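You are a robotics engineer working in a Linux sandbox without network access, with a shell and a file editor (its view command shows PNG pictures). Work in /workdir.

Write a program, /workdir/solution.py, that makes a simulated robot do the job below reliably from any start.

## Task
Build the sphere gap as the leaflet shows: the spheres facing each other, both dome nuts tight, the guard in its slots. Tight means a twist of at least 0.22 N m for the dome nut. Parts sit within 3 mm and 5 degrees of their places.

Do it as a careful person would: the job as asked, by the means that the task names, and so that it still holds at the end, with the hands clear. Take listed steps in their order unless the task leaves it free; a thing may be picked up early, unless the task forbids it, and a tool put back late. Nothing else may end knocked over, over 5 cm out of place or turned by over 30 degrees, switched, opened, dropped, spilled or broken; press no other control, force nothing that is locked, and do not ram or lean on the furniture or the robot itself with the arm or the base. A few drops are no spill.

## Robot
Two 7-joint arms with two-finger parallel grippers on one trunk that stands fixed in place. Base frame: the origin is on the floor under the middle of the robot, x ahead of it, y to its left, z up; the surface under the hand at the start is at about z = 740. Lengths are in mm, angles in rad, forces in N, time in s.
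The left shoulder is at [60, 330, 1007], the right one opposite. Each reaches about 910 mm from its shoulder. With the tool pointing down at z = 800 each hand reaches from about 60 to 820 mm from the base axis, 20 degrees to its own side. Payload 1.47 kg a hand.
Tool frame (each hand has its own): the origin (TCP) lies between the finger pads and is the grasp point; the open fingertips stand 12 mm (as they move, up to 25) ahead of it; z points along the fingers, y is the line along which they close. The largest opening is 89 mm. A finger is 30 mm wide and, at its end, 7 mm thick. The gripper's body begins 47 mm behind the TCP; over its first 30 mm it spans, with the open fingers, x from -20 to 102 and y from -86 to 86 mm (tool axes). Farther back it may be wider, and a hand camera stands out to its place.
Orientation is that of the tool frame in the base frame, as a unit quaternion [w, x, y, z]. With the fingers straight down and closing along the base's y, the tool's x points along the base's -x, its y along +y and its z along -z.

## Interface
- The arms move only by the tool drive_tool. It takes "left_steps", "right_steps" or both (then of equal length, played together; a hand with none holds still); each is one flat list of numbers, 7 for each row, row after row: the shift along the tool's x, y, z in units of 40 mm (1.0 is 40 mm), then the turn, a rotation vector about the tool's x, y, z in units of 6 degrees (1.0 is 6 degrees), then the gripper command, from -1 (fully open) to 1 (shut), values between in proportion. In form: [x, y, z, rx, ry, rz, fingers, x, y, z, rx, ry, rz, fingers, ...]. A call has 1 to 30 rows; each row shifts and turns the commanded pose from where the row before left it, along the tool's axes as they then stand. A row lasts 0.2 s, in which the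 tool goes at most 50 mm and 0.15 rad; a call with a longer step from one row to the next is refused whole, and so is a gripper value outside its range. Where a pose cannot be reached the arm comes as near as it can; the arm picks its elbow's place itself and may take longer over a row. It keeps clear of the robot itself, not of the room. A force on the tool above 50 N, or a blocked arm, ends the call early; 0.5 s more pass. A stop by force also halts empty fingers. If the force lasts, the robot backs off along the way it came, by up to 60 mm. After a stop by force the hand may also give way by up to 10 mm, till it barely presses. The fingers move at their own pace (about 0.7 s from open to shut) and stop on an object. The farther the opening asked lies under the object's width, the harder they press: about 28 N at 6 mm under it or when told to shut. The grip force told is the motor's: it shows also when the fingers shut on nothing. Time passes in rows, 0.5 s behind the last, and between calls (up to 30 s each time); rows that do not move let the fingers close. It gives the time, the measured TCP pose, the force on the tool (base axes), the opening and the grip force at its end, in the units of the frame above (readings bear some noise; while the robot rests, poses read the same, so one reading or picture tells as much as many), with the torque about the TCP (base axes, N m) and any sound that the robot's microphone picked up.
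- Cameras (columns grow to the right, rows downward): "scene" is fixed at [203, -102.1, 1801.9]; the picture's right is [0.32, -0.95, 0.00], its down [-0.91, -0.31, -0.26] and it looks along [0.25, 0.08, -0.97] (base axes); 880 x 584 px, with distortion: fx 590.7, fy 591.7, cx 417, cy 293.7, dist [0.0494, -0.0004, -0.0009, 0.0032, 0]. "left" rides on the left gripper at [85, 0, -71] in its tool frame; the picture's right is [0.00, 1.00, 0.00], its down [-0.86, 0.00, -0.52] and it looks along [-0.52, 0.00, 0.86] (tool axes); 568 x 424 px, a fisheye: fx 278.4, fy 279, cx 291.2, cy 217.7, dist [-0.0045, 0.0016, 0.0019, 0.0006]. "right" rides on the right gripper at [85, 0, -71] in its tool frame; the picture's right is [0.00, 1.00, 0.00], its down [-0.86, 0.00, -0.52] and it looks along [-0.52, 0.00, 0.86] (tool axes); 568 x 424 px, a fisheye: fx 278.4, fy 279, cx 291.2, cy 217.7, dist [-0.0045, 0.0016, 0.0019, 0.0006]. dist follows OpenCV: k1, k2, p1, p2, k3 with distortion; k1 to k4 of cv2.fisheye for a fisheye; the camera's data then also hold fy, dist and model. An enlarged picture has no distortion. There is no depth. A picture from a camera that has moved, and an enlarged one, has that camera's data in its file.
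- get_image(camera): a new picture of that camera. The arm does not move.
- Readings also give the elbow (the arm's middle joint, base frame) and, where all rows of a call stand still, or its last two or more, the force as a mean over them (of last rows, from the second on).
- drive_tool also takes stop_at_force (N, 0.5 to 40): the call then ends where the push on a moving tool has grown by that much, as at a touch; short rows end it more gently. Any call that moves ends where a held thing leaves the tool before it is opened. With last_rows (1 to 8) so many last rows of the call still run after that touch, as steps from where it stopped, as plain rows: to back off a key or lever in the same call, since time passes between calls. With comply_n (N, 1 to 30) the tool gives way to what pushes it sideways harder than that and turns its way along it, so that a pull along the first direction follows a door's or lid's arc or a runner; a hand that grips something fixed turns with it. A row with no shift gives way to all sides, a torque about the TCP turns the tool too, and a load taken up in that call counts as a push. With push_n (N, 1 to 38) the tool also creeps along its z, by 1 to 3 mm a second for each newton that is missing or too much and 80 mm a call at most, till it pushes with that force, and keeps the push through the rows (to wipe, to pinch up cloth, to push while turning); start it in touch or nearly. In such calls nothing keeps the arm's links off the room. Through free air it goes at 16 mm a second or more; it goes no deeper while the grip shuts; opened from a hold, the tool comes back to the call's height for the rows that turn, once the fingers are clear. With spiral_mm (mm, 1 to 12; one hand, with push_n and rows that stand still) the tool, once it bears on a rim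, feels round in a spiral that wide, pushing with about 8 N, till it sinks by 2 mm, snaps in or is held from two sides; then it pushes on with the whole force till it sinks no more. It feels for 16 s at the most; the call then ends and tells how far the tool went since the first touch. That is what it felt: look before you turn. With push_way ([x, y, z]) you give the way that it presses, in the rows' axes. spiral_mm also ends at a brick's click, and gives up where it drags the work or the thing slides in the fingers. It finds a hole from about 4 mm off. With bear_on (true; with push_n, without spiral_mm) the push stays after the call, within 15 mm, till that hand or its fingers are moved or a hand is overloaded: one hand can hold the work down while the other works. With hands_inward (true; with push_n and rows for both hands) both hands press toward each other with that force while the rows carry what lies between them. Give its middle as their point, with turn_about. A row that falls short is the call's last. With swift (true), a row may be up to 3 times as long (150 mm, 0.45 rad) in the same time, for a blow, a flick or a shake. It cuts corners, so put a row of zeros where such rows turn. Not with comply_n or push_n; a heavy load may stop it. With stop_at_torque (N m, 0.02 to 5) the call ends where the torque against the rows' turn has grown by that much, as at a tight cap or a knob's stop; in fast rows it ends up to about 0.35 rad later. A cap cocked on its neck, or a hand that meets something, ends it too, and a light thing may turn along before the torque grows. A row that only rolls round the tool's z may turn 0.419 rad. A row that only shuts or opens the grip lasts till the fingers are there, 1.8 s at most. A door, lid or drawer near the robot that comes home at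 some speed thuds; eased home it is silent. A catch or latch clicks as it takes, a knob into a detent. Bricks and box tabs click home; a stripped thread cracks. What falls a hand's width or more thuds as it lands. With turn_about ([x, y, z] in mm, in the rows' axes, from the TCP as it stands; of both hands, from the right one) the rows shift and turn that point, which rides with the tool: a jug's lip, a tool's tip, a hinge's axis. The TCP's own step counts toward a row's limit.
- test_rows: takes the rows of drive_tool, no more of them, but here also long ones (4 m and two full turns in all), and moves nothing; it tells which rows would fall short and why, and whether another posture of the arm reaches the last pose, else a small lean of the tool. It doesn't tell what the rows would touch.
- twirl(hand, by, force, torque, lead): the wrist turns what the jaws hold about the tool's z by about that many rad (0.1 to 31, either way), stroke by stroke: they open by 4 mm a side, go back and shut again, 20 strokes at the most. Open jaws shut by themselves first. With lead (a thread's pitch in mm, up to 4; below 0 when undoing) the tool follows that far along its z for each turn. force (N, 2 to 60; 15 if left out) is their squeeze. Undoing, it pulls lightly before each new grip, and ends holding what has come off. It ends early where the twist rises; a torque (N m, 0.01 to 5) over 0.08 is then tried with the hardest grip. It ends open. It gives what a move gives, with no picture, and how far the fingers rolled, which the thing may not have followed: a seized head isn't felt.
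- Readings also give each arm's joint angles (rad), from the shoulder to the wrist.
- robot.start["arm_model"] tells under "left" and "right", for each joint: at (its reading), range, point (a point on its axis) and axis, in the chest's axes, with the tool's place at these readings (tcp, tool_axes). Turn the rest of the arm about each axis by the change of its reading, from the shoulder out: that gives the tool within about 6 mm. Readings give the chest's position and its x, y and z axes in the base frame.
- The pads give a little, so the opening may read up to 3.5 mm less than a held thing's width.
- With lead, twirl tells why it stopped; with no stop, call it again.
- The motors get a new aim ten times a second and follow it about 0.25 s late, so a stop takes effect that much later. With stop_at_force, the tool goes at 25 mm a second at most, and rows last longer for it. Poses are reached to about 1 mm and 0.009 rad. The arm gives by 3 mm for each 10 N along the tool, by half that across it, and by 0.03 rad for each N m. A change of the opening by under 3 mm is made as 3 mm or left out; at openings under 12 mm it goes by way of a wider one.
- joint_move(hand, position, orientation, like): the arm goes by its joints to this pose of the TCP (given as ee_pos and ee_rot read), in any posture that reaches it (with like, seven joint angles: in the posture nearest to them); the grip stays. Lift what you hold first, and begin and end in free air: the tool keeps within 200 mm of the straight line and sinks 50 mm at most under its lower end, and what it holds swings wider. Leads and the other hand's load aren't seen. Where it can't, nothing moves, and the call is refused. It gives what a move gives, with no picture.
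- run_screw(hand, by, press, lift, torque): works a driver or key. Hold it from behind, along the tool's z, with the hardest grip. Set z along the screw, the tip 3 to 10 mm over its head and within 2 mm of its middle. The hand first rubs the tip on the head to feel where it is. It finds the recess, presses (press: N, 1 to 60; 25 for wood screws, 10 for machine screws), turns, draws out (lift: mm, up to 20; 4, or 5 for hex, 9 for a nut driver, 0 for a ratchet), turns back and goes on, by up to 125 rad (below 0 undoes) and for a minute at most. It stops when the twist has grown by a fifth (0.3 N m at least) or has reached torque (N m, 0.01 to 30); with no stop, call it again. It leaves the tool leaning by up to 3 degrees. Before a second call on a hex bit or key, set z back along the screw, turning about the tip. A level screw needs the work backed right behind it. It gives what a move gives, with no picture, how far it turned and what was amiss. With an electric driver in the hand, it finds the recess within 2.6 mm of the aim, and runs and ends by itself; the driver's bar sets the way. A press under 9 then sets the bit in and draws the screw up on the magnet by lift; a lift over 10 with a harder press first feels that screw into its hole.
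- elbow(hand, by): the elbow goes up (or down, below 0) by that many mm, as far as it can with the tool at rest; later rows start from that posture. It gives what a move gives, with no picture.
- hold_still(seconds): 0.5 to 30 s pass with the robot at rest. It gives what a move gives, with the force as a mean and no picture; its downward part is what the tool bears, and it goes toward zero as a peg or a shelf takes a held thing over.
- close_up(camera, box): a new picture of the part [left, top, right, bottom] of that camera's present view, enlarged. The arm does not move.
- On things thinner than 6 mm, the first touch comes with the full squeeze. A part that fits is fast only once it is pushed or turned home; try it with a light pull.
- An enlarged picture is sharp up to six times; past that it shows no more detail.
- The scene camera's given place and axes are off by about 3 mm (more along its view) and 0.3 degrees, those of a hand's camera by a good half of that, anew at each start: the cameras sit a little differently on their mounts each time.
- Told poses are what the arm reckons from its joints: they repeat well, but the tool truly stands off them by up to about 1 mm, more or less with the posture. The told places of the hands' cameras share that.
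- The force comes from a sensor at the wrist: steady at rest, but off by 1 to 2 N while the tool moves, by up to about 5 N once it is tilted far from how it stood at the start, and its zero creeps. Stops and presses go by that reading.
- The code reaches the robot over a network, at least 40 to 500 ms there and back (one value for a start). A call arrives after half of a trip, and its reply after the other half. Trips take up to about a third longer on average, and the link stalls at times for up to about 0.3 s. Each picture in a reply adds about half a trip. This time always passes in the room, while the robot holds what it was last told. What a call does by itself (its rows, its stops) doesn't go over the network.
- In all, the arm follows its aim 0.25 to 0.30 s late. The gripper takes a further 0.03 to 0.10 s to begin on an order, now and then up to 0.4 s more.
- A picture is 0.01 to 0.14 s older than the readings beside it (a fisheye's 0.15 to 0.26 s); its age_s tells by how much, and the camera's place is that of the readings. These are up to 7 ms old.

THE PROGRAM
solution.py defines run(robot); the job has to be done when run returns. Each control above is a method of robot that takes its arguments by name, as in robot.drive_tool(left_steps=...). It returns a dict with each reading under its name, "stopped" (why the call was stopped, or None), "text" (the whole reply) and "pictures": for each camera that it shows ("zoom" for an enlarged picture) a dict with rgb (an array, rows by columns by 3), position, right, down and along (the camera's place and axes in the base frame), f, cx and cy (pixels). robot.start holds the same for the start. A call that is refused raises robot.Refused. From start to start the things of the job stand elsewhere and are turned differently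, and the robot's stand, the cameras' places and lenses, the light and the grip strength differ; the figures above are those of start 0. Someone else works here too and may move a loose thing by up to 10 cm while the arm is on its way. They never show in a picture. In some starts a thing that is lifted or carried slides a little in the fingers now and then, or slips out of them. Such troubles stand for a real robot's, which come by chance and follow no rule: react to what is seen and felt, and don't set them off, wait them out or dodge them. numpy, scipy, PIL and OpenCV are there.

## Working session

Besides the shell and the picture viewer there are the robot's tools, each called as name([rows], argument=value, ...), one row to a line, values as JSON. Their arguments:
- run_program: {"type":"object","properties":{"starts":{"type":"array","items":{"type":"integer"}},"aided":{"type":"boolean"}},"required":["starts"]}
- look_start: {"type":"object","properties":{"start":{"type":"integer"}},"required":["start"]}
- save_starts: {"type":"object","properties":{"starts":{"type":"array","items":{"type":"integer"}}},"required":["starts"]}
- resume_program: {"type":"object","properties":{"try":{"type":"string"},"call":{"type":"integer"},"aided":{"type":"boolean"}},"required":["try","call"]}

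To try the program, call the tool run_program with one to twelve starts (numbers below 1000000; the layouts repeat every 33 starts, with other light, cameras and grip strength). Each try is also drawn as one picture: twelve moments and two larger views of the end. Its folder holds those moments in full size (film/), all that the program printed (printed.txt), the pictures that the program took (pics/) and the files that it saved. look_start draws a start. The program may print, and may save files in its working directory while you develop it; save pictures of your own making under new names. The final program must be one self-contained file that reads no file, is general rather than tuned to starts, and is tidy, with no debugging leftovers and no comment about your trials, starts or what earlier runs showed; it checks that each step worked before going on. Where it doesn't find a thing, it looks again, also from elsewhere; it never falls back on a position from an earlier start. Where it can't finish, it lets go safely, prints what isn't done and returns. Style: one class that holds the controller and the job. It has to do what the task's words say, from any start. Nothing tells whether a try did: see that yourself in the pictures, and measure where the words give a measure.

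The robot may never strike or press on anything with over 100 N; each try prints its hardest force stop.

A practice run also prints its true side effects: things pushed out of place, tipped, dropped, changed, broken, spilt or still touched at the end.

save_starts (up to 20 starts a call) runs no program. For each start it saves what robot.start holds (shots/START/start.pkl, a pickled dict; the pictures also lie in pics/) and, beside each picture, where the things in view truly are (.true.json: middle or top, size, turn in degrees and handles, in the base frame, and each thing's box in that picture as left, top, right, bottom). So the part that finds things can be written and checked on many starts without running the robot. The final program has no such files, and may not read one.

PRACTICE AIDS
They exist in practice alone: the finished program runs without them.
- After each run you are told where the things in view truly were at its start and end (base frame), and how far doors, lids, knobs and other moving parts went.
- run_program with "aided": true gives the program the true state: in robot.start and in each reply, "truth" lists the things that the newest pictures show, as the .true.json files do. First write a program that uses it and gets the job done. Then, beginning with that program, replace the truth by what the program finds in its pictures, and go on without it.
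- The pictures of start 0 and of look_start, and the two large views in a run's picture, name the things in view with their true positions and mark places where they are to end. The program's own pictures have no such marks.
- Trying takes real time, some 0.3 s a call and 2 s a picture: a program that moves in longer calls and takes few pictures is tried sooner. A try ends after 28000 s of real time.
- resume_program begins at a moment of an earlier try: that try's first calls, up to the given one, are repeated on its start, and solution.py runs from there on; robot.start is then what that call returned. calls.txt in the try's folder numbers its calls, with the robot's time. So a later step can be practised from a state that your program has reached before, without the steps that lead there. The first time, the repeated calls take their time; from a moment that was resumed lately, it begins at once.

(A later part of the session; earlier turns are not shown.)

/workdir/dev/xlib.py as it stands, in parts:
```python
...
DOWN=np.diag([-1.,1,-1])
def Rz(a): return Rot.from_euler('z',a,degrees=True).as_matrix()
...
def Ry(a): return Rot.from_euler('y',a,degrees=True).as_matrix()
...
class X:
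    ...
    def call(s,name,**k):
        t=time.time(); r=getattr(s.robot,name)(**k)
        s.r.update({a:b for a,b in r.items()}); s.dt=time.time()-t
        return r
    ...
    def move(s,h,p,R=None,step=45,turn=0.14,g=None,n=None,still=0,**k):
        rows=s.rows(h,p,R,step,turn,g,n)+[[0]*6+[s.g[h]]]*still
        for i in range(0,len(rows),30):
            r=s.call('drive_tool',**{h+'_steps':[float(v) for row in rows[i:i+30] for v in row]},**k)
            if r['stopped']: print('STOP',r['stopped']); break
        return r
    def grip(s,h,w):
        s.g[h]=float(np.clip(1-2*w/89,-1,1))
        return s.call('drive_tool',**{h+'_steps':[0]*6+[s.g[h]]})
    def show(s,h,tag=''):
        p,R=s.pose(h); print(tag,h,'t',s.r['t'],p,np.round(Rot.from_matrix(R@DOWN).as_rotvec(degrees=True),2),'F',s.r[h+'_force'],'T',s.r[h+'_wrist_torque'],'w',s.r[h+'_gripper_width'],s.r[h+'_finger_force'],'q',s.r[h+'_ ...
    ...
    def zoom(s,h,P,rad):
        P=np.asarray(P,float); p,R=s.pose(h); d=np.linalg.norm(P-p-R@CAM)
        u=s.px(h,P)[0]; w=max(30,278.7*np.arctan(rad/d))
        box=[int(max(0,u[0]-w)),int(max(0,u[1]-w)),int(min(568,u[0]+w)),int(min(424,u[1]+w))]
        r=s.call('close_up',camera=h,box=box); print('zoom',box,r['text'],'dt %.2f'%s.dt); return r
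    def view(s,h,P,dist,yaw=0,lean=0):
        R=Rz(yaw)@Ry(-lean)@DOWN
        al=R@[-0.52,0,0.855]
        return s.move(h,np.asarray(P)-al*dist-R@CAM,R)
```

run_program(starts=[0])

```text
start 0: the program ran to its end; ended at 38 s after 37 calls; force stops 0; side effects: none; picture: runs/005_start0/film.png
truly, at the start (base frame, mm): electrode post middle [708.0, 260.0, 759.0], turned -62.0 degrees; sphere electrode middle [395.0, 152.0, 757.0], turned -100.0 degrees; electrode post middle [419.0, 15.0, 802.0], turned -16.0 degrees; sphere electrode middle [571.0, 95.0, 764.0], turned -8.0 degrees; spark guard middle [527.0, -224.0, 824.0], turned -129.0 degrees; dome nut middle [466.0, -130.0, 752.0], turned -88.0 degrees; dome nut middle [367.0, -114.0, 752.0], turned 49.0 degrees; electrode holder middle [529.0, 216.0, 760.0], turned -78.0 degrees; varistor middle [440.0, -400.0, 751.0], turned -90.0 degrees; arrester housing middle [560.0, -420.0, 791.0], turned -90.0 degrees; varistor middle [440.0, -470.0, 751.0], turned -90.0 degrees; leaflet middle [767.0, -56.0, 873.0], turned -89.0 degrees; varistor middle [440.0, -540.0, 751.0], turned -90.0 degrees; varistor middle [560.0, -520.0, 751.0], turned -90.0 degrees
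truly, at the end (base frame, mm): electrode post middle [708.0, 260.0, 759.0], turned -62.0 degrees; sphere electrode middle [395.0, 152.0, 757.0], turned -100.0 degrees; electrode post middle [419.0, 15.0, 802.0], turned -16.0 degrees; sphere electrode middle [571.0, 95.0, 764.0], turned -8.0 degrees; spark guard middle [527.0, -224.0, 824.0], turned -129.0 degrees; dome nut middle [466.0, -130.0, 752.0], turned -88.0 degrees; dome nut middle [367.0, -114.0, 752.0], turned 49.0 degrees; varistor middle [440.0, -400.0, 751.0], turned -90.0 degrees; varistor middle [440.0, -470.0, 751.0], turned -90.0 degrees; electrode holder middle [529.0, 216.0, 760.0], turned -78.0 degrees; arrester housing middle [560.0, -420.0, 791.0], turned -90.0 degrees; varistor middle [440.0, -540.0, 751.0], turned -90.0 degrees; varistor middle [560.0, -520.0, 751.0], turned -90.0 degrees
 cy of its own dt 1.93
zoom [240, 212, 300, 272] 7.61 times; it has an f, cx and cy of its own dt 1.47
zoom [235, 252, 334, 351] 5.07 times; it has an f, cx and cy of its own dt 1.44
zoom [246, 133, 417, 304] 2.99 times; it has an f, cx and cy of its own dt 1.59
 left t 29.1 [ 450.8  148.4 1099.3] [0.23 0.46 0.  ] F [0.3, 0.2, -0.3] T [-0.03, 0.05, 0.0] w 89.0 0.1 q [-0.752, 1.138, 2.169, 1.721, -0.983, 2.037, -1.894] dt 2.49
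89 left t 30.1 [ 450.5  148.5 1099.3] [ 0.23  0.46 -0.11] F [-0.1, 0.3, -0.1] T [-0.03, -0.02, 0.0] w 89.0 0.1 q [-0.754, 1.138, 2.171, 1.724, -0.984, 2.037, -1.895] dt 0.82
70 left t 31.4 [ 450.5  148.5 1099.3] [ 0.23  0.46 -0.11] F [-0.1, 0.4, 0.0] T [-0.06, -0.01, -0.01] w 70.1 0.0 q [-0.754, 1.14, 2.171, 1.724, -0.984, 2.037, -1.895] dt 1.42
50 left t 32.6 [ 450.5  148.5 1099.3] [ 0.23  0.46 -0.11] F [0.0, 0.4, 0.0] T [-0.05, 0.0, -0.01] w 49.9 0.0 q [-0.754, 1.14, 2.171, 1.724, -0.984, 2.037, -1.895] dt 0.98
30 left t 33.8 [ 450.5  148.5 1099.3] [ 0.23  0.46 -0.11] F [0.0, 0.3, -0.2] T [-0.04, 0.0, -0.01] w 30.1 0.2 q [-0.754, 1.14, 2.171, 1.724, -0.984, 2.037, -1.895] dt 0.96
20 left t 35.0 [ 450.5  148.5 1099.3] [ 0.23  0.46 -0.11] F [-0.1, 0.4, -0.1] T [-0.05, -0.01, -0.01] w 19.8 0.1 q [-0.754, 1.14, 2.171, 1.724, -0.984, 2.037, -1.895] dt 0.97
10 left t 36.2 [ 450.5  148.5 1099.3] [ 0.23  0.46 -0.11] F [-0.1, 0.4, 0.0] T [-0.05, 0.0, -0.01] w 9.9 0.1 q [-0.754, 1.14, 2.171, 1.724, -0.984, 2.037, -1.895] dt 0.99
0 left t 37.5 [ 450.5  148.5 1099.3] [ 0.23  0.46 -0.11] F [-0.1, 0.3, -0.3] T [-0.04, -0.01, -0.01] w 0.0 22.5 q [-0.754, 1.14, 2.171, 1.724, -0.984, 2.037, -1.895] dt 1.45
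t: 37.5
left_ee_pos: [450.5, 148.5, 1099.3]
left_ee_rot: [-0.004, 0.001, 1.0, 0.002]
left_force: [-0.1, 0.3, -0.3]
left_mean force: [0.02, 0.39, -0.14]
left_wrist_torque: [-0.04, -0.01, -0.01]
left_gripper_width: 0.0
left_finger_force: 22.5
left_joint angles: [-0.754, 1.14, 2.171, 1.724, -0.984, 2.037, -1.895]
left_elbow: [275.0, 471.9, 1157.0]
right_ee_pos: [350.0, -419.7, 1099.8]
right_ee_rot: [-0.002, 0.001, 1.0, 0.001]
right_force: [0.1, -0.2, -0.1]
right_mean force: [0.06, -0.22, -0.15]
right_wrist_torque: [0.03, 0.02, 0.0]
right_gripper_width: 89.0
right_finger_force: 0.1
right_joint angles: [1.052, -1.005, -0.719, 2.126, -0.611, 1.834, -2.705]
right_elbow: [-21.8, -544.0, 1197.0]
left joints allow a turn about the tool's z of: [1.222, -5.585]
chest position: [0.0, 0.1, 1007.0]
chest axes: [[1.0, 0.0, 0.0], [0.0, 1.0, 0.0], [0.0, 0.0, 1.0]]
```

```bash
cd /workdir; cat runs/005_start0/printed.txt | cut -c1-220 | head -40; cat > dev/mont.py <<'E'
import sys,glob
from PIL import Image, ImageDraw
def mont(fs,out,cols=3,size=568):
    rows=(len(fs)+cols-1)//cols
    W=Image.new('RGB',(size*cols,size*rows))
    for i,f in enumerate(fs):
        im=Image.open(f).convert('RGB'); k=size/max(im.size); im=im.resize((int(im.size[0]*k),int(im.size[1]*k)),Image.LANCZOS) if k!=1 else im
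        ImageDraw.Draw(im).text((5,5),f.split('/')[-1][:10],fill=(255,255,0),font_size=16)
        W.paste(im,(size*(i%cols),size*(i//cols)))
    W.save(out)
if __name__=='__main__':
    run=glob.glob(f'runs/{sys.argv[1]}*')[0]
    fs=[]
    for a in sys.argv[2].split(','):
        lo,hi=(a.split('-')+[a])[:2]
        for n in range(int(lo),int(hi)+1): fs+=sorted(glob.glob(f'{run}/pics/{n:03d}_*.png'))
    mont(fs,'pics/a.png' if len(sys.argv)<6 else sys.argv[5],int(sys.argv[3]) if len(sys.argv)>3 else 3,int(sys.argv[4]) if len(sys.argv)>4 else 568)
E
ls runs/005_start0/pics/*.png | wc -l; ls runs/005_start0/pics/ | tr '\n' ' '; python3 dev/mont.py 005 1-9
```

```text
 right t 1.9 [ 349.3 -420.4 1100.1] [ 0.11  0.11 -0.11] F [-0.1, 0.0, 0.1] T [0.0, 0.0, 0.01] w 89.0 0.0 q [1.049, -1.009, -0.717, 2.128, -0.613, 1.834, -2.705] dt 1.53
 left t 4.0 [544.4   6.1 991.4] [ 0.12 25.77  0.  ] F [-0.2, -0.2, 0.7] T [0.04, -0.07, -0.04] w 89.0 0.1 q [0.525, 1.002, -0.155, 0.442, 0.356, 2.101, -2.609] dt 1.72
zoom [155, 100, 390, 335] 2.07 times; it has an f, cx and cy of its own dt 1.52
zoom [294, 176, 376, 258] 6.65 times; it has an f, cx and cy of its own dt 1.53
zoom [172, 178, 252, 257] 6.41 times; it has an f, cx and cy of its own dt 1.16
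zoom [223, 168, 322, 267] 5.58 times; it has an f, cx and cy of its own dt 1.51
zoom [238, 44, 362, 168] 3.65 times; it has an f, cx and cy of its own dt 1.38
zoom [154, 137, 214, 197] 7.56 times; it has an f, cx and cy of its own dt 1.06
zoom [345, 56, 461, 171] 3.32 times; it has an f, cx and cy of its own dt 1.09
 left t 8.9 [425.3 -15.2 963.6] [-0.23 -4.81  0.34] F [0.0, 0.5, -0.4] T [-0.06, 0.01, 0.0] w 89.0 0.1 q [1.049, 0.07, -0.278, 1.99, -0.042, 1.021, -2.34] dt 1.82
zoom [173, 100, 410, 337] 2.09 times; it has an f, cx and cy of its own dt 1.28
zoom [312, 178, 394, 260] 6.46 times; it has an f, cx and cy of its own dt 1.51
zoom [188, 177, 270, 259] 6.46 times; it has an f, cx and cy of its own dt 1.25
zoom [241, 168, 341, 268] 5.55 times; it has an f, cx and cy of its own dt 1.24
zoom [245, 67, 413, 235] 2.85 times; it has an f, cx and cy of its own dt 1.48
zoom [156, 134, 224, 202] 6.79 times; it has an f, cx and cy of its own dt 1.24
zoom [379, 49, 514, 184] 2.21 times; it has an f, cx and cy of its own dt 1.30
1.3070220947265625
 left t 15.7 [637.3 258.2 944.3] [ 0.   -0.11 -0.23] F [0.0, 0.1, 0.1] T [-0.02, 0.0, 0.0] w 89.0 0.1 q [0.239, 0.396, -0.14, 1.59, 0.058, 1.157, -3.06] dt 2.79
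zoom [224, 149, 361, 286] 3.97 times; it has an f, cx and cy of its own dt 1.84
zoom [112, 0, 371, 171] 1.46 times; it has an f, cx and cy of its own dt 1.54
 left t 19.5 [692.3 247.7 957.9] [-4.92 14.54 39.63] F [0.1, 0.2, 0.0] T [-0.03, 0.02, 0.0] w 89.0 0.0 q [0.115, 0.918, -0.148, 0.688, 0.286, 1.744, -2.414] dt 2.34
zoom [221, 149, 357, 285] 4.00 times; it has an f, cx and cy of its own dt 1.37
zoom [256, 0, 477, 176] 1.65 times; it has an f, cx and cy of its own dt 1.57
 left t 24.6 [409.7 182.2 964.2] [-16.62 -18.96 -70.05] F [0.2, 0.6, 0.2] T [-0.08, 0.05, -0.02] w 89.0 0.1 q [-1.014, 2.058, 2.279, 2.428, -1.37, 1.977, -3.063] dt 3.76
zoom [198, 152, 321, 276] 4.34 times; it has an f, cx and cy of its own dt 1.93
zoom [240, 212, 300, 272] 7.61 times; it has an f, cx and cy of its own dt 1.47
zoom [235, 252, 334, 351] 5.07 times; it has an f, cx and cy of its own dt 1.44
zoom [246, 133, 417, 304] 2.99 times; it has an f, cx and cy of its own dt 1.59
 left t 29.1 [ 450.8  148.4 1099.3] [0.23 0.46 0.  ] F [0.3, 0.2, -0.3] T [-0.03, 0.05, 0.0] w 89.0 0.1 q [-0.752, 1.138, 2.169, 1.721, -0.983, 2.037, -1.894] dt 2.49
89 left t 30.1 [ 450.5  148.5 1099.3] [ 0.23  0.46 -0.11] F [-0.1, 0.3, -0.1] T [-0.03, -0.02, 0.0] w 89.0 0.1 q [-0.754, 1.138, 2.171, 1.724, -0.984, 2.037, -1.895] dt 0.82
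70 left t 31.4 [ 450.5  148.5 1099.3] [ 0.23  0.46 -0.11] F [-0.1, 0.4, 0.0] T [-0.06, -0.01, -0.01] w 70.1 0.0 q [-0.754, 1.14, 2.171, 1.724, -0.984, 2.037, -1.895] dt 1.42
50 left t 32.6 [ 450.5  148.5 1099.3] [ 0.23  0.46 -0.11] F [0.0, 0.4, 0.0] T [-0.05, 0.0, -0.01] w 49.9 0.0 q [-0.754, 1.14, 2.171, 1.724, -0.984, 2.037, -1.895] dt 0.98
30 left t 33.8 [ 450.5  148.5 1099.3] [ 0.23  0.46 -0.11] F [0.0, 0.3, -0.2] T [-0.04, 0.0, -0.01] w 30.1 0.2 q [-0.754, 1.14, 2.171, 1.724, -0.984, 2.037, -1.895] dt 0.96
20 left t 35.0 [ 450.5  148.5 1099.3] [ 0.23  0.46 -0.11] F [-0.1, 0.4, -0.1] T [-0.05, -0.01, -0.01] w 19.8 0.1 q [-0.754, 1.14, 2.171, 1.724, -0.984, 2.037, -1.895] dt 0.97
10 left t 36.2 [ 450.5  148.5 1099.3] [ 0.23  0.46 -0.11] F [-0.1, 0.4, 0.0] T [-0.05, 0.0, -0.01] w 9.9 0.1 q [-0.754, 1.14, 2.171, 1.724, -0.984, 2.037, -1.895] dt 0.99
0 left t 37.5 [ 450.5  148.5 1099.3] [ 0.23  0.46 -0.11] F [-0.1, 0.3, -0.3] T [-0.04, -0.01, -0.01] w 0.0 22.5 q [-0.754, 1.14, 2.171, 1.724, -0.984, 2.037, -1.895] dt 1.45
t: 37.5
left_ee_pos: [450.5, 148.5, 1099.3]
left_ee_rot: [-0.004, 0.001, 1.0, 0.002]
26
000_left.json 000_left.png 000_right.json 000_right.png 000_scene.json 000_scene.png 003_zoom.json 003_zoom.png 004_zoom.json 004_zoom.png 005_zoom.json 005_zoom.png 007_zoom.json 007_zoom.png 008_zoom.json 008_zoom.png 009_zoom.json 009_zoom.png 010_zoom.json 010_zoom.png 012_zoom.json 012_zoom.png 013_zoom.json 013_zoom.png 014_zoom.json 014_zoom.png 015_zoom.json 015_zoom.png 017_zoom.json 017_zoom.png 018_zoom.json 018_zoom.png 019_zoom.json 019_zoom.png 020_left.json 020_left.png 023_zoom.json 023_zoom.png 024_zoom.json 024_zoom.png 026_zoom.json 026_zoom.png 027_zoom.json 027_zoom.png 030_zoom.json 030_zoom.png 031_zoom.json 031_zoom.png 032_zoom.json 032_zoom.png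 033_zoom.json 033_zoom.png 
```

View /workdir/pics/a.png

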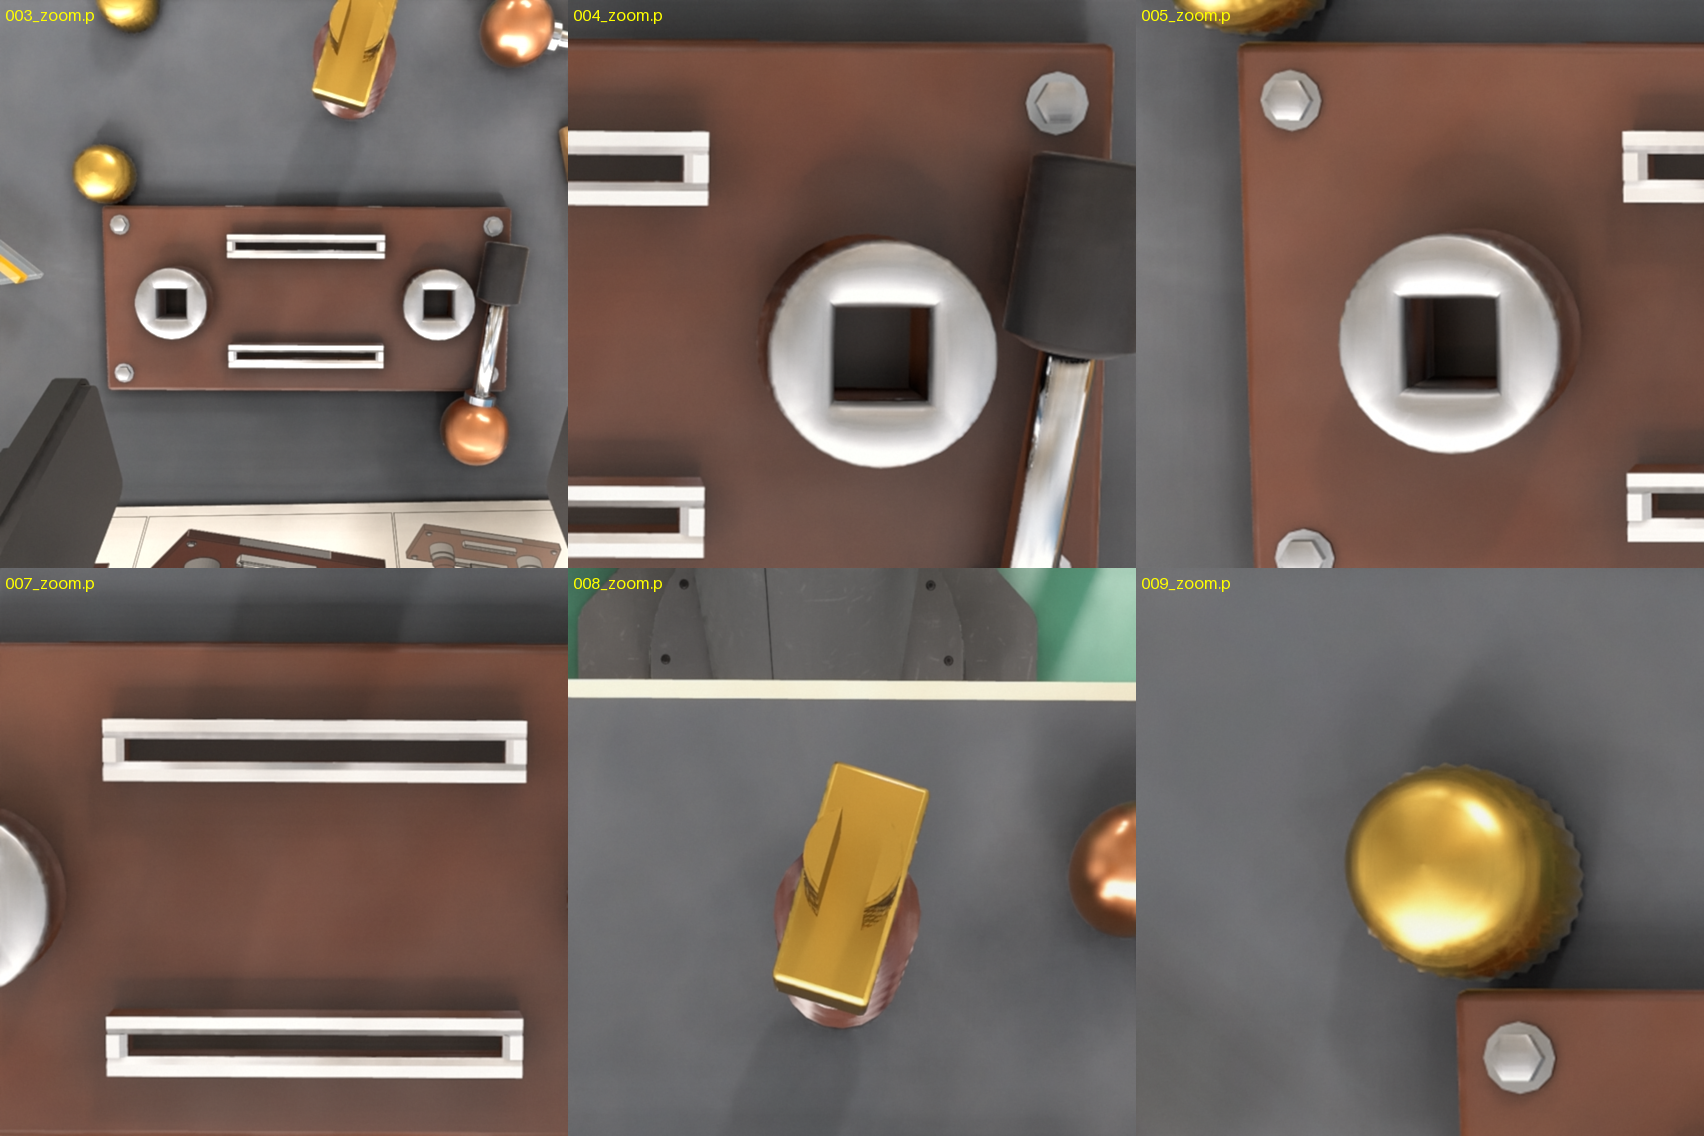

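```bash
cd /workdir; python3 dev/mont.py 005 13,17,18,19,23,26,30,31,33
```

```text
(no output)
```

View /workdir/pics/a.png

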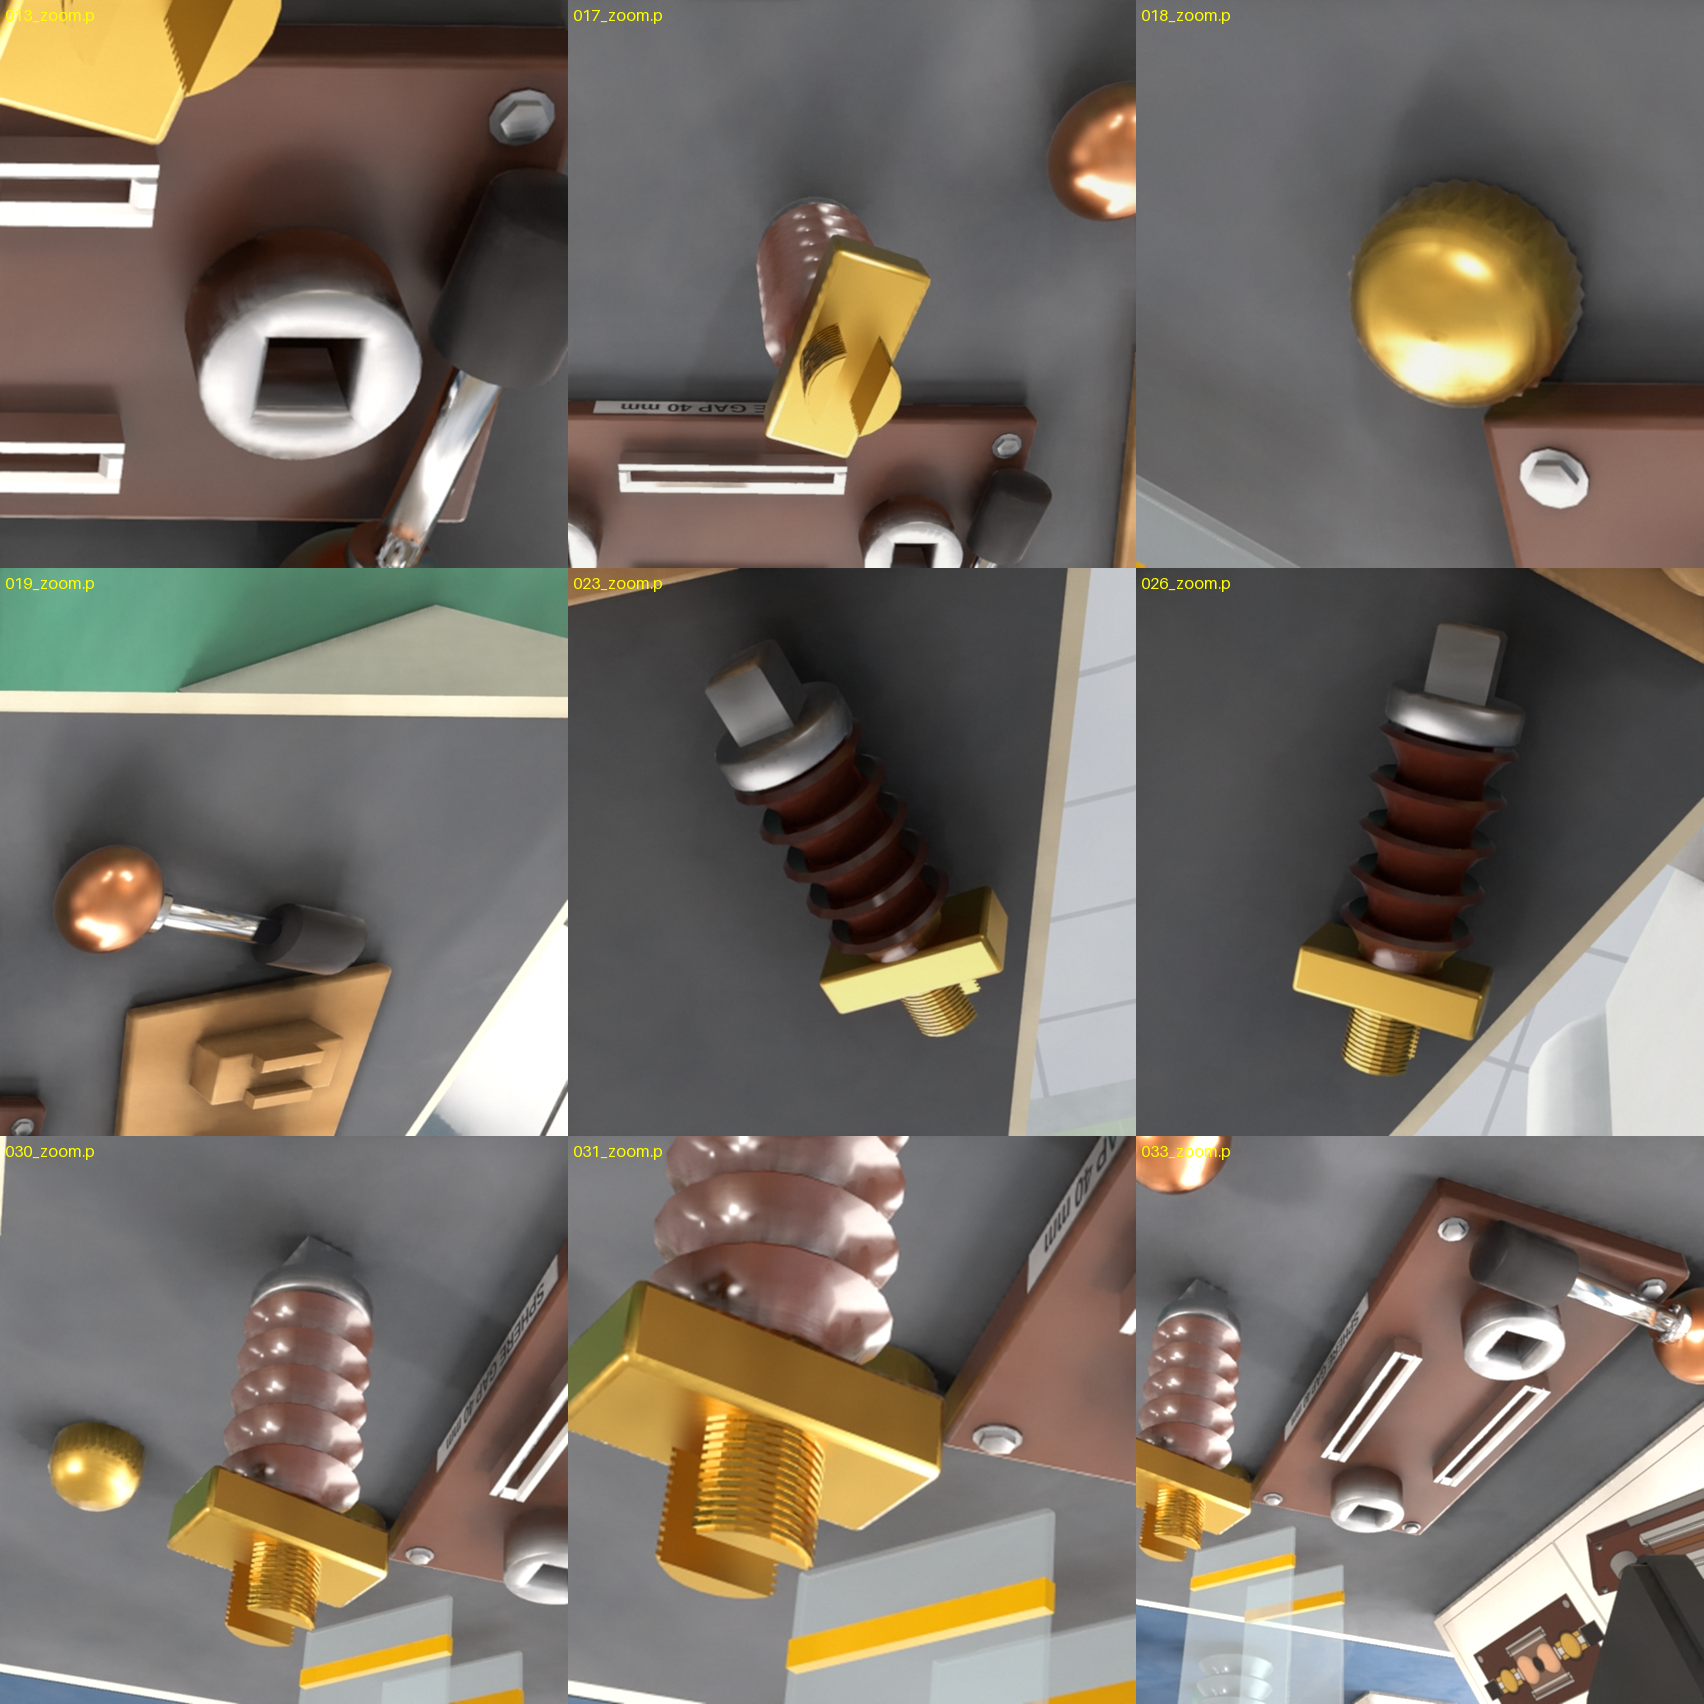

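```bash
cd /workdir; cat > dev/e2.py <<'E'
def run(robot):
    x=X(robot)
    x.move('left',[380,200,1060],Rz(0)@DOWN); x.show('left')
    x.move('right',[380,-250,1100],Rz(-90+180*0)@DOWN); x.show('right')
    x.move('right',[380,-250,1100],Rz(-179)@DOWN); x.show('right')
    x.move('right',[380,-250,1100],Rz(-270)@DOWN); x.show('right')
    x.move('right',[380,-130,1180],Rz(-270)@Ry(-100)@DOWN); x.show('right')
    x.call('get_image',camera='right')
    for yaw in (0,90):
        x.move('left',[380,200,1060],Rz(yaw)@DOWN); x.show('left')
        for w in ((89,0) if yaw==0 else (89,60,44,34,22,0)):
            x.grip('left',w); x.zoom('right',[380,200,1085],95)
        x.zoom('right',[380,200,1180],200)
        x.grip('left',89)
    x.move('left',[380,200,1060],Rz(179)@DOWN); x.show('left')
    x.move('left',[380,200,1060],Rz(270)@DOWN); x.show('left')
    x.zoom('right',[380,200,1140],130)
    x.move('right',[380,-300,1100],Rz(-270)@DOWN); x.show('right')
    x.move('left',[380,200,1060],Rz(135)@DOWN)
    x.move('left',[380,200,1060],Rz(0)@DOWN); x.show('left')
    x.view('left',[700,-170,800],300,0,15); x.show('left'); x.zoom('left',[700,-170,800],75)
    x.zoom('left',[700,-50,800],75)
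    x.move('left',[380,50,1000],Rz(0)@DOWN); x.show('left')
    x.move('left',[350,-30,800],Rz(0)@DOWN); x.show('left')
    for w in (89,70,50,34,22,5):
        x.grip('left',w)
        x.move('left',[350,-30,772],DOWN); x.show('left')
        r=x.move('left',[350,-30,745],DOWN,step=1.5,stop_at_force=4); x.show('left',str(w)); 
        x.call('hold_still',seconds=0.5); x.show('left',str(w))
        x.move('left',[350,-30,780],DOWN); x.show('left')
    print(r['text'])
E
cat dev/xlib.py dev/e2.py > solution.py
```

```text
(no output)
```

run_program(starts=[0])

```text
start 0: the program ran to its end; ended at 109 s after 69 calls; force stops 0; side effects: none; picture: runs/006_start0/film.png
truly, at the start (base frame, mm): electrode post middle [708.0, 260.0, 759.0], turned -62.0 degrees; sphere electrode middle [395.0, 152.0, 757.0], turned -100.0 degrees; electrode post middle [419.0, 15.0, 802.0], turned -16.0 degrees; sphere electrode middle [571.0, 95.0, 764.0], turned -8.0 degrees; spark guard middle [527.0, -224.0, 824.0], turned -129.0 degrees; dome nut middle [466.0, -130.0, 752.0], turned -88.0 degrees; dome nut middle [367.0, -114.0, 752.0], turned 49.0 degrees; electrode holder middle [529.0, 216.0, 760.0], turned -78.0 degrees; varistor middle [440.0, -400.0, 751.0], turned -90.0 degrees; arrester housing middle [560.0, -420.0, 791.0], turned -90.0 degrees; varistor middle [440.0, -470.0, 751.0], turned -90.0 degrees; leaflet middle [767.0, -56.0, 873.0], turned -89.0 degrees; varistor middle [440.0, -540.0, 751.0], turned -90.0 degrees; varistor middle [560.0, -520.0, 751.0], turned -90.0 degrees
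truly, at the end (base frame, mm): electrode post middle [708.0, 260.0, 759.0], turned -62.0 degrees; sphere electrode middle [395.0, 152.0, 757.0], turned -100.0 degrees; electrode post middle [419.0, 15.0, 802.0], turned -16.0 degrees; sphere electrode middle [571.0, 95.0, 764.0], turned -8.0 degrees; spark guard middle [527.0, -224.0, 824.0], turned -129.0 degrees; dome nut middle [466.0, -130.0, 752.0], turned -88.0 degrees; dome nut middle [367.0, -114.0, 752.0], turned 49.0 degrees; electrode holder middle [529.0, 216.0, 760.0], turned -78.0 degrees; varistor middle [440.0, -400.0, 751.0], turned -90.0 degrees; arrester housing middle [560.0, -420.0, 791.0], turned -90.0 degrees; varistor middle [440.0, -470.0, 751.0], turned -90.0 degrees; leaflet middle [767.0, -56.0, 873.0], turned -89.0 degrees; varistor middle [440.0, -540.0, 751.0], turned -90.0 degrees
 21.8 0.1 q [0.883, 0.316, 0.009, 2.269, 0.009, 0.559, -2.253] dt 0.83
STOP stopped in row 7 (left hand): the force on the tool changed by as much as was asked; the commanded pose now lies on the row's line, as far along as the tool got
22 left t 100.1 [350.8 -30.6 765.5] [-0.11  0.46  0.23] F [0.0, 0.4, 0.0] T [-0.07, 0.0, -0.01] w 21.8 0.0 q [0.88, 0.333, 0.01, 2.269, 0.007, 0.541, -2.253] dt 1.70
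22 left t 101.4 [350.8 -30.6 765.5] [-0.11  0.46  0.23] F [0.2, 0.7, 0.3] T [-0.1, 0.0, -0.01] w 21.8 0.1 q [0.88, 0.333, 0.01, 2.269, 0.007, 0.541, -2.255] dt 1.49
 left t 102.4 [348.4 -29.8 779.5] [ 0.23 -0.23 -0.34] F [0.2, 0.3, -0.2] T [-0.04, 0.03, 0.0] w 21.8 0.1 q [0.888, 0.293, 0.007, 2.278, -0.014, 0.572, -2.239] dt 0.90
 left t 104.6 [350.3 -30.5 772.2] [ 0.23 -0.23  0.23] F [0.1, 0.2, 0.1] T [-0.02, 0.02, 0.0] w 5.1 0.1 q [0.887, 0.316, 0.007, 2.271, -0.014, 0.557, -2.232] dt 0.86
STOP stopped in row 7 (left hand): the force on the tool changed by as much as was asked; the commanded pose now lies on the row's line, as far along as the tool got
5 left t 106.9 [350.2 -30.7 765.1] [ 0.23 -0.23  0.23] F [0.3, 0.5, 0.4] T [-0.04, 0.05, 0.0] w 5.1 0.1 q [0.885, 0.333, 0.01, 2.271, -0.016, 0.538, -2.231] dt 1.88
5 left t 108.2 [350.2 -30.7 765.1] [ 0.23 -0.23  0.23] F [0.4, 0.2, 0.3] T [-0.02, 0.04, 0.0] w 5.1 0.1 q [0.885, 0.333, 0.009, 2.272, -0.017, 0.538, -2.231] dt 1.42
 left t 109.2 [350.3 -29.5 779.9] [-0.34  0.11 -0.34] F [0.2, 0.5, -0.1] T [-0.06, 0.02, -0.01] w 5.1 0.1 q [0.867, 0.293, 0.023, 2.278, -0.002, 0.567, -2.257] dt 0.77
t: 106.9
left_ee_pos: [350.2, -30.7, 765.1]
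left_ee_rot: [0.002, -0.002, 1.0, 0.002]
left_force: [0.3, 0.5, 0.4]
left_wrist_torque: [-0.04, 0.05, 0.0]
left_gripper_width: 5.1
left_finger_force: 0.1
left_joint angles: [0.885, 0.333, 0.01, 2.271, -0.016, 0.538, -2.231]
left_elbow: [152.2, 217.2, 1267.1]
right_ee_pos: [379.5, -300.5, 1100.9]
right_ee_rot: [0.001, -0.706, 0.708, 0.0]
right_force: [0.4, -0.2, -0.2]
right_wrist_torque: [0.02, 0.06, 0.0]
right_gripper_width: 89.0
right_finger_force: 0.1
right_joint angles: [0.206, -0.527, -0.082, 2.143, -0.04, 1.522, 1.709]
right_elbow: [-39.0, -355.0, 1287.1]
left joints allow a turn about the tool's z of: [1.571, -6.109]
chest position: [0.0, 0.1, 1007.0]
chest axes: [[1.0, 0.0, 0.0], [0.0, 1.0, 0.0], [0.0, 0.0, 1.0]]
stopped in row 7 (left hand): the force on the tool changed by as much as was asked; the commanded pose now lies on the row's line, as far along as the tool got
```

```bash
cd /workdir; grep -v '^zoom' runs/006_start0/printed.txt | grep -v STOP | cut -c1-175 | head -38; ls runs/006_start0/pics/*.png | xargs -n1 basename | tr '\n' ' '
```

```text
 left t 1.5 [ 379.8  200.1 1059.9] [-0.11 -0.11  0.  ] F [-0.1, 0.1, -0.2] T [-0.02, 0.0, -0.01] w 89.0 0.1 q [0.702, -0.475, -0.25, 2.21, -0.113, 1.393, -2.642] dt 1.30
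 right t 4.7 [ 380.1 -250.2 1100. ] [  0.13  -0.13 -90.  ] F [0.4, -0.4, -0.1] T [0.06, 0.05, 0.0] w 89.0 0.0 q [0.911, -0.579, -0.469, 2.117, -0.251, 1.55, -1.056] dt 2.54
 right t 7.9 [ 379.8 -250.4 1099.8] [  -0.36    0.36 -179.31] F [-0.2, 0.1, -0.1] T [-0.02, -0.03, 0.0] w 89.0 0.1 q [0.565, -0.511, -0.237, 2.122, -0.112, 1.522, 0.353] dt 2.
 right t 11.1 [ 380.2 -250.3 1099.7] [-0.13 -0.25 90.16] F [0.1, 0.1, 0.1] T [-0.02, 0.02, 0.0] w 89.0 0.0 q [0.222, -0.497, 0.016, 2.128, 0.009, 1.506, 1.805] dt 3.05
 right t 14.6 [ 379.6 -129.  1179.6] [ 76.62 -76.48  64.18] F [0.2, 0.0, 0.8] T [-0.12, -0.01, 0.04] w 89.0 0.1 q [0.572, -0.536, -0.627, 2.56, 1.468, 1.491, 1.031] dt 2.94
 left t 16.0 [ 379.8  200.2 1059.9] [0. 0. 0.] F [0.1, 0.1, -0.1] T [-0.01, 0.02, -0.01] w 89.0 0.1 q [0.703, -0.473, -0.25, 2.208, -0.115, 1.395, -2.642] dt 0.96
 left t 24.8 [ 380.4  200.3 1060. ] [-0.13  0.   90.  ] F [0.3, 0.1, -0.2] T [-0.01, 0.06, -0.01] w 89.0 0.0 q [0.4, -0.456, -0.012, 2.21, -0.005, 1.384, -1.18] dt 2.51
 left t 40.2 [ 380.3  200.3 1060. ] [  0.18   0.   179.08] F [0.2, 0.0, 0.1] T [0.0, 0.04, 0.0] w 89.0 0.1 q [0.106, -0.466, 0.218, 2.206, 0.101, 1.395, 0.269] dt 3.11
 left t 43.5 [ 379.9  199.4 1059.9] [  0.     0.   -89.84] F [0.4, 0.4, -0.2] T [-0.05, 0.05, -0.01] w 89.0 0.0 q [-0.211, -0.52, 0.463, 2.203, 0.227, 1.417, 1.735] dt 2.56
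 right t 47.4 [ 379.5 -301.2 1101.1] [ 0.   -0.13 89.84] F [0.2, -0.1, 0.3] T [0.01, 0.03, 0.0] w 89.0 0.1 q [0.206, -0.527, -0.084, 2.145, -0.04, 1.522, 1.709] dt 2.67
 left t 55.8 [ 380.8  200.  1060. ] [-0.23  0.   -0.23] F [0.2, 0.0, 0.1] T [-0.01, 0.02, 0.0] w 89.0 0.1 q [0.716, -0.473, -0.262, 2.208, -0.117, 1.393, -2.644] dt 4.18
 left t 59.4 [ 584.8 -168.3  961.4] [  0.34 -15.06   0.34] F [0.3, 0.5, -0.3] T [-0.08, 0.03, -0.03] w 89.0 0.1 q [0.857, 0.852, -0.08, 0.867, -0.14, 1.25, -2.293] dt 3.20
 left t 62.6 [380.4  50.6 999.5] [ 0.    0.11 -0.23] F [0.3, 0.5, 0.2] T [-0.07, 0.04, -0.01] w 89.0 0.0 q [0.813, -0.168, -0.091, 2.126, -0.016, 1.183, -2.416] dt 2.03
 left t 64.6 [349.6 -29.9 800.3] [ 0.    0.11 -0.23] F [0.0, 0.5, 0.1] T [-0.07, -0.01, 0.0] w 89.0 0.0 q [0.876, 0.246, 0.017, 2.267, -0.005, 0.632, -2.25] dt 1.61
 left t 67.4 [350.3 -31.1 771.1] [0.   0.23 0.11] F [0.1, 0.0, 0.2] T [0.0, 0.01, -0.02] w 89.0 0.0 q [0.929, 0.318, -0.035, 2.269, 0.026, 0.555, -2.265] dt 0.86
89 left t 71.4 [349.3 -29.7 752.5] [ 0.   -0.34  0.23] F [0.1, 0.8, 0.8] T [-0.1, 0.02, -0.02] w 89.0 0.0 q [0.929, 0.361, -0.033, 2.279, 0.016, 0.497, -2.255] dt 3.26
89 left t 72.7 [349.3 -29.7 752.5] [ 0.   -0.34  0.23] F [0.3, 0.7, 0.9] T [-0.1, 0.03, -0.01] w 89.0 0.2 q [0.929, 0.361, -0.033, 2.279, 0.016, 0.497, -2.253] dt 1.44
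 left t 73.8 [349.7 -29.1 780.1] [-0.11  0.23  0.23] F [0.0, 0.6, 0.0] T [-0.09, 0.01, -0.01] w 89.0 0.0 q [0.915, 0.291, -0.023, 2.276, 0.019, 0.574, -2.262] dt 0.90
 left t 76.1 [350.3 -30.4 771.9] [ 0.11 -0.34 -0.34] F [0.1, 0.4, 0.1] T [-0.05, 0.01, -0.01] w 69.4 0.0 q [0.92, 0.314, -0.024, 2.274, 0.005, 0.552, -2.255] dt 1.00
70 left t 79.2 [351.  -30.3 759. ] [ 0.    0.23 -0.34] F [-0.2, 0.2, 0.8] T [-0.01, -0.01, -0.01] w 69.4 0.2 q [0.906, 0.351, -0.014, 2.271, 0.016, 0.524, -2.269] dt 2.55
70 left t 80.5 [350.4 -30.4 759. ] [-0.11  0.23 -0.34] F [0.0, 0.0, 0.4] T [0.0, 0.0, -0.01] w 69.4 0.0 q [0.906, 0.349, -0.014, 2.272, 0.016, 0.522, -2.267] dt 1.37
 left t 81.5 [349.4 -29.6 779.5] [ 0.11 -0.34  0.23] F [0.1, 0.7, 0.1] T [-0.09, 0.02, -0.01] w 69.4 0.0 q [0.911, 0.293, -0.017, 2.278, 0.0, 0.571, -2.243] dt 0.84
 left t 83.7 [350.3 -30.4 772.5] [-0.11  0.23  0.23] F [0.3, 0.0, -0.2] T [-0.01, 0.02, 0.0] w 49.6 0.1 q [0.902, 0.314, -0.01, 2.271, 0.012, 0.559, -2.257] dt 0.77
50 left t 86.4 [350.6 -30.4 763. ] [0.   0.23 0.23] F [-0.1, 0.3, 0.4] T [-0.02, -0.01, 0.0] w 49.6 0.1 q [0.899, 0.339, -0.007, 2.271, 0.01, 0.534, -2.255] dt 2.02
50 left t 87.7 [350.6 -30.4 763. ] [0.   0.23 0.23] F [-0.1, 0.2, 0.3] T [-0.01, -0.01, 0.0] w 49.6 0.6 q [0.899, 0.339, -0.007, 2.271, 0.01, 0.534, -2.255] dt 1.41
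 left t 88.7 [349.5 -29.  779.3] [ 0.    0.23 -0.34] F [0.3, 0.2, -0.2] T [-0.01, 0.04, -0.01] w 49.6 0.1 q [0.894, 0.293, -0.002, 2.276, 0.007, 0.574, -2.262] dt 0.85
 left t 90.9 [350.3 -29.6 772.7] [ 0.   -0.11  0.23] F [-0.1, 0.2, -0.1] T [-0.03, -0.02, -0.01] w 33.6 0.0 q [0.897, 0.312, -0.005, 2.274, 0.0, 0.555, -2.246] dt 0.79
34 left t 93.3 [350.6 -30.4 764.8] [ 0.   -0.11  0.23] F [0.1, 0.3, 0.1] T [-0.06, 0.01, 0.0] w 33.6 0.1 q [0.894, 0.333, -0.002, 2.274, -0.002, 0.534, -2.244] dt 1.78
34 left t 94.6 [350.5 -30.2 764.8] [ 0.   -0.11  0.23] F [-0.1, 0.3, 0.2] T [-0.04, -0.01, -0.01] w 33.6 0.0 q [0.894, 0.333, -0.002, 2.274, -0.002, 0.534, -2.244] dt 1.37
 left t 95.6 [349.6 -28.8 779.8] [ 0.   -0.11 -0.34] F [-0.1, 0.2, 0.0] T [-0.01, -0.01, 0.0] w 33.6 0.1 q [0.888, 0.291, 0.003, 2.278, -0.003, 0.571, -2.251] dt 0.90
 left t 97.8 [349.7 -30.9 772.2] [-0.11  0.46  0.23] F [-0.1, 0.2, -0.1] T [-0.01, -0.02, 0.0] w 21.8 0.1 q [0.883, 0.316, 0.009, 2.269, 0.009, 0.559, -2.253] dt 0.83
22 left t 100.1 [350.8 -30.6 765.5] [-0.11  0.46  0.23] F [0.0, 0.4, 0.0] T [-0.07, 0.0, -0.01] w 21.8 0.0 q [0.88, 0.333, 0.01, 2.269, 0.007, 0.541, -2.253] dt 1.70
22 left t 101.4 [350.8 -30.6 765.5] [-0.11  0.46  0.23] F [0.2, 0.7, 0.3] T [-0.1, 0.0, -0.01] w 21.8 0.1 q [0.88, 0.333, 0.01, 2.269, 0.007, 0.541, -2.255] dt 1.49
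 left t 102.4 [348.4 -29.8 779.5] [ 0.23 -0.23 -0.34] F [0.2, 0.3, -0.2] T [-0.04, 0.03, 0.0] w 21.8 0.1 q [0.888, 0.293, 0.007, 2.278, -0.014, 0.572, -2.239] dt 0.90
 left t 104.6 [350.3 -30.5 772.2] [ 0.23 -0.23  0.23] F [0.1, 0.2, 0.1] T [-0.02, 0.02, 0.0] w 5.1 0.1 q [0.887, 0.316, 0.007, 2.271, -0.014, 0.557, -2.232] dt 0.86
5 left t 106.9 [350.2 -30.7 765.1] [ 0.23 -0.23  0.23] F [0.3, 0.5, 0.4] T [-0.04, 0.05, 0.0] w 5.1 0.1 q [0.885, 0.333, 0.01, 2.271, -0.016, 0.538, -2.231] dt 1.88
5 left t 108.2 [350.2 -30.7 765.1] [ 0.23 -0.23  0.23] F [0.4, 0.2, 0.3] T [-0.02, 0.04, 0.0] w 5.1 0.1 q [0.885, 0.333, 0.009, 2.272, -0.017, 0.538, -2.231] dt 1.42
 left t 109.2 [350.3 -29.5 779.9] [-0.34  0.11 -0.34] F [0.2, 0.5, -0.1] T [-0.06, 0.02, -0.01] w 5.1 0.1 q [0.867, 0.293, 0.023, 2.278, -0.002, 0.567, -2.257] dt 0.77
000_left.png 000_right.png 000_scene.png 008_right.png 011_zoom.png 013_zoom.png 014_zoom.png 020_zoom.png 022_zoom.png 024_zoom.png 027_zoom.png 029_zoom.png 031_zoom.png 032_zoom.png 038_zoom.png 045_zoom.png 046_zoom.png 
```

```bash
cd /workdir; python3 dev/mont.py 006 11,14,20,27,31,32,38,45,46
```

```text
(no output)
```

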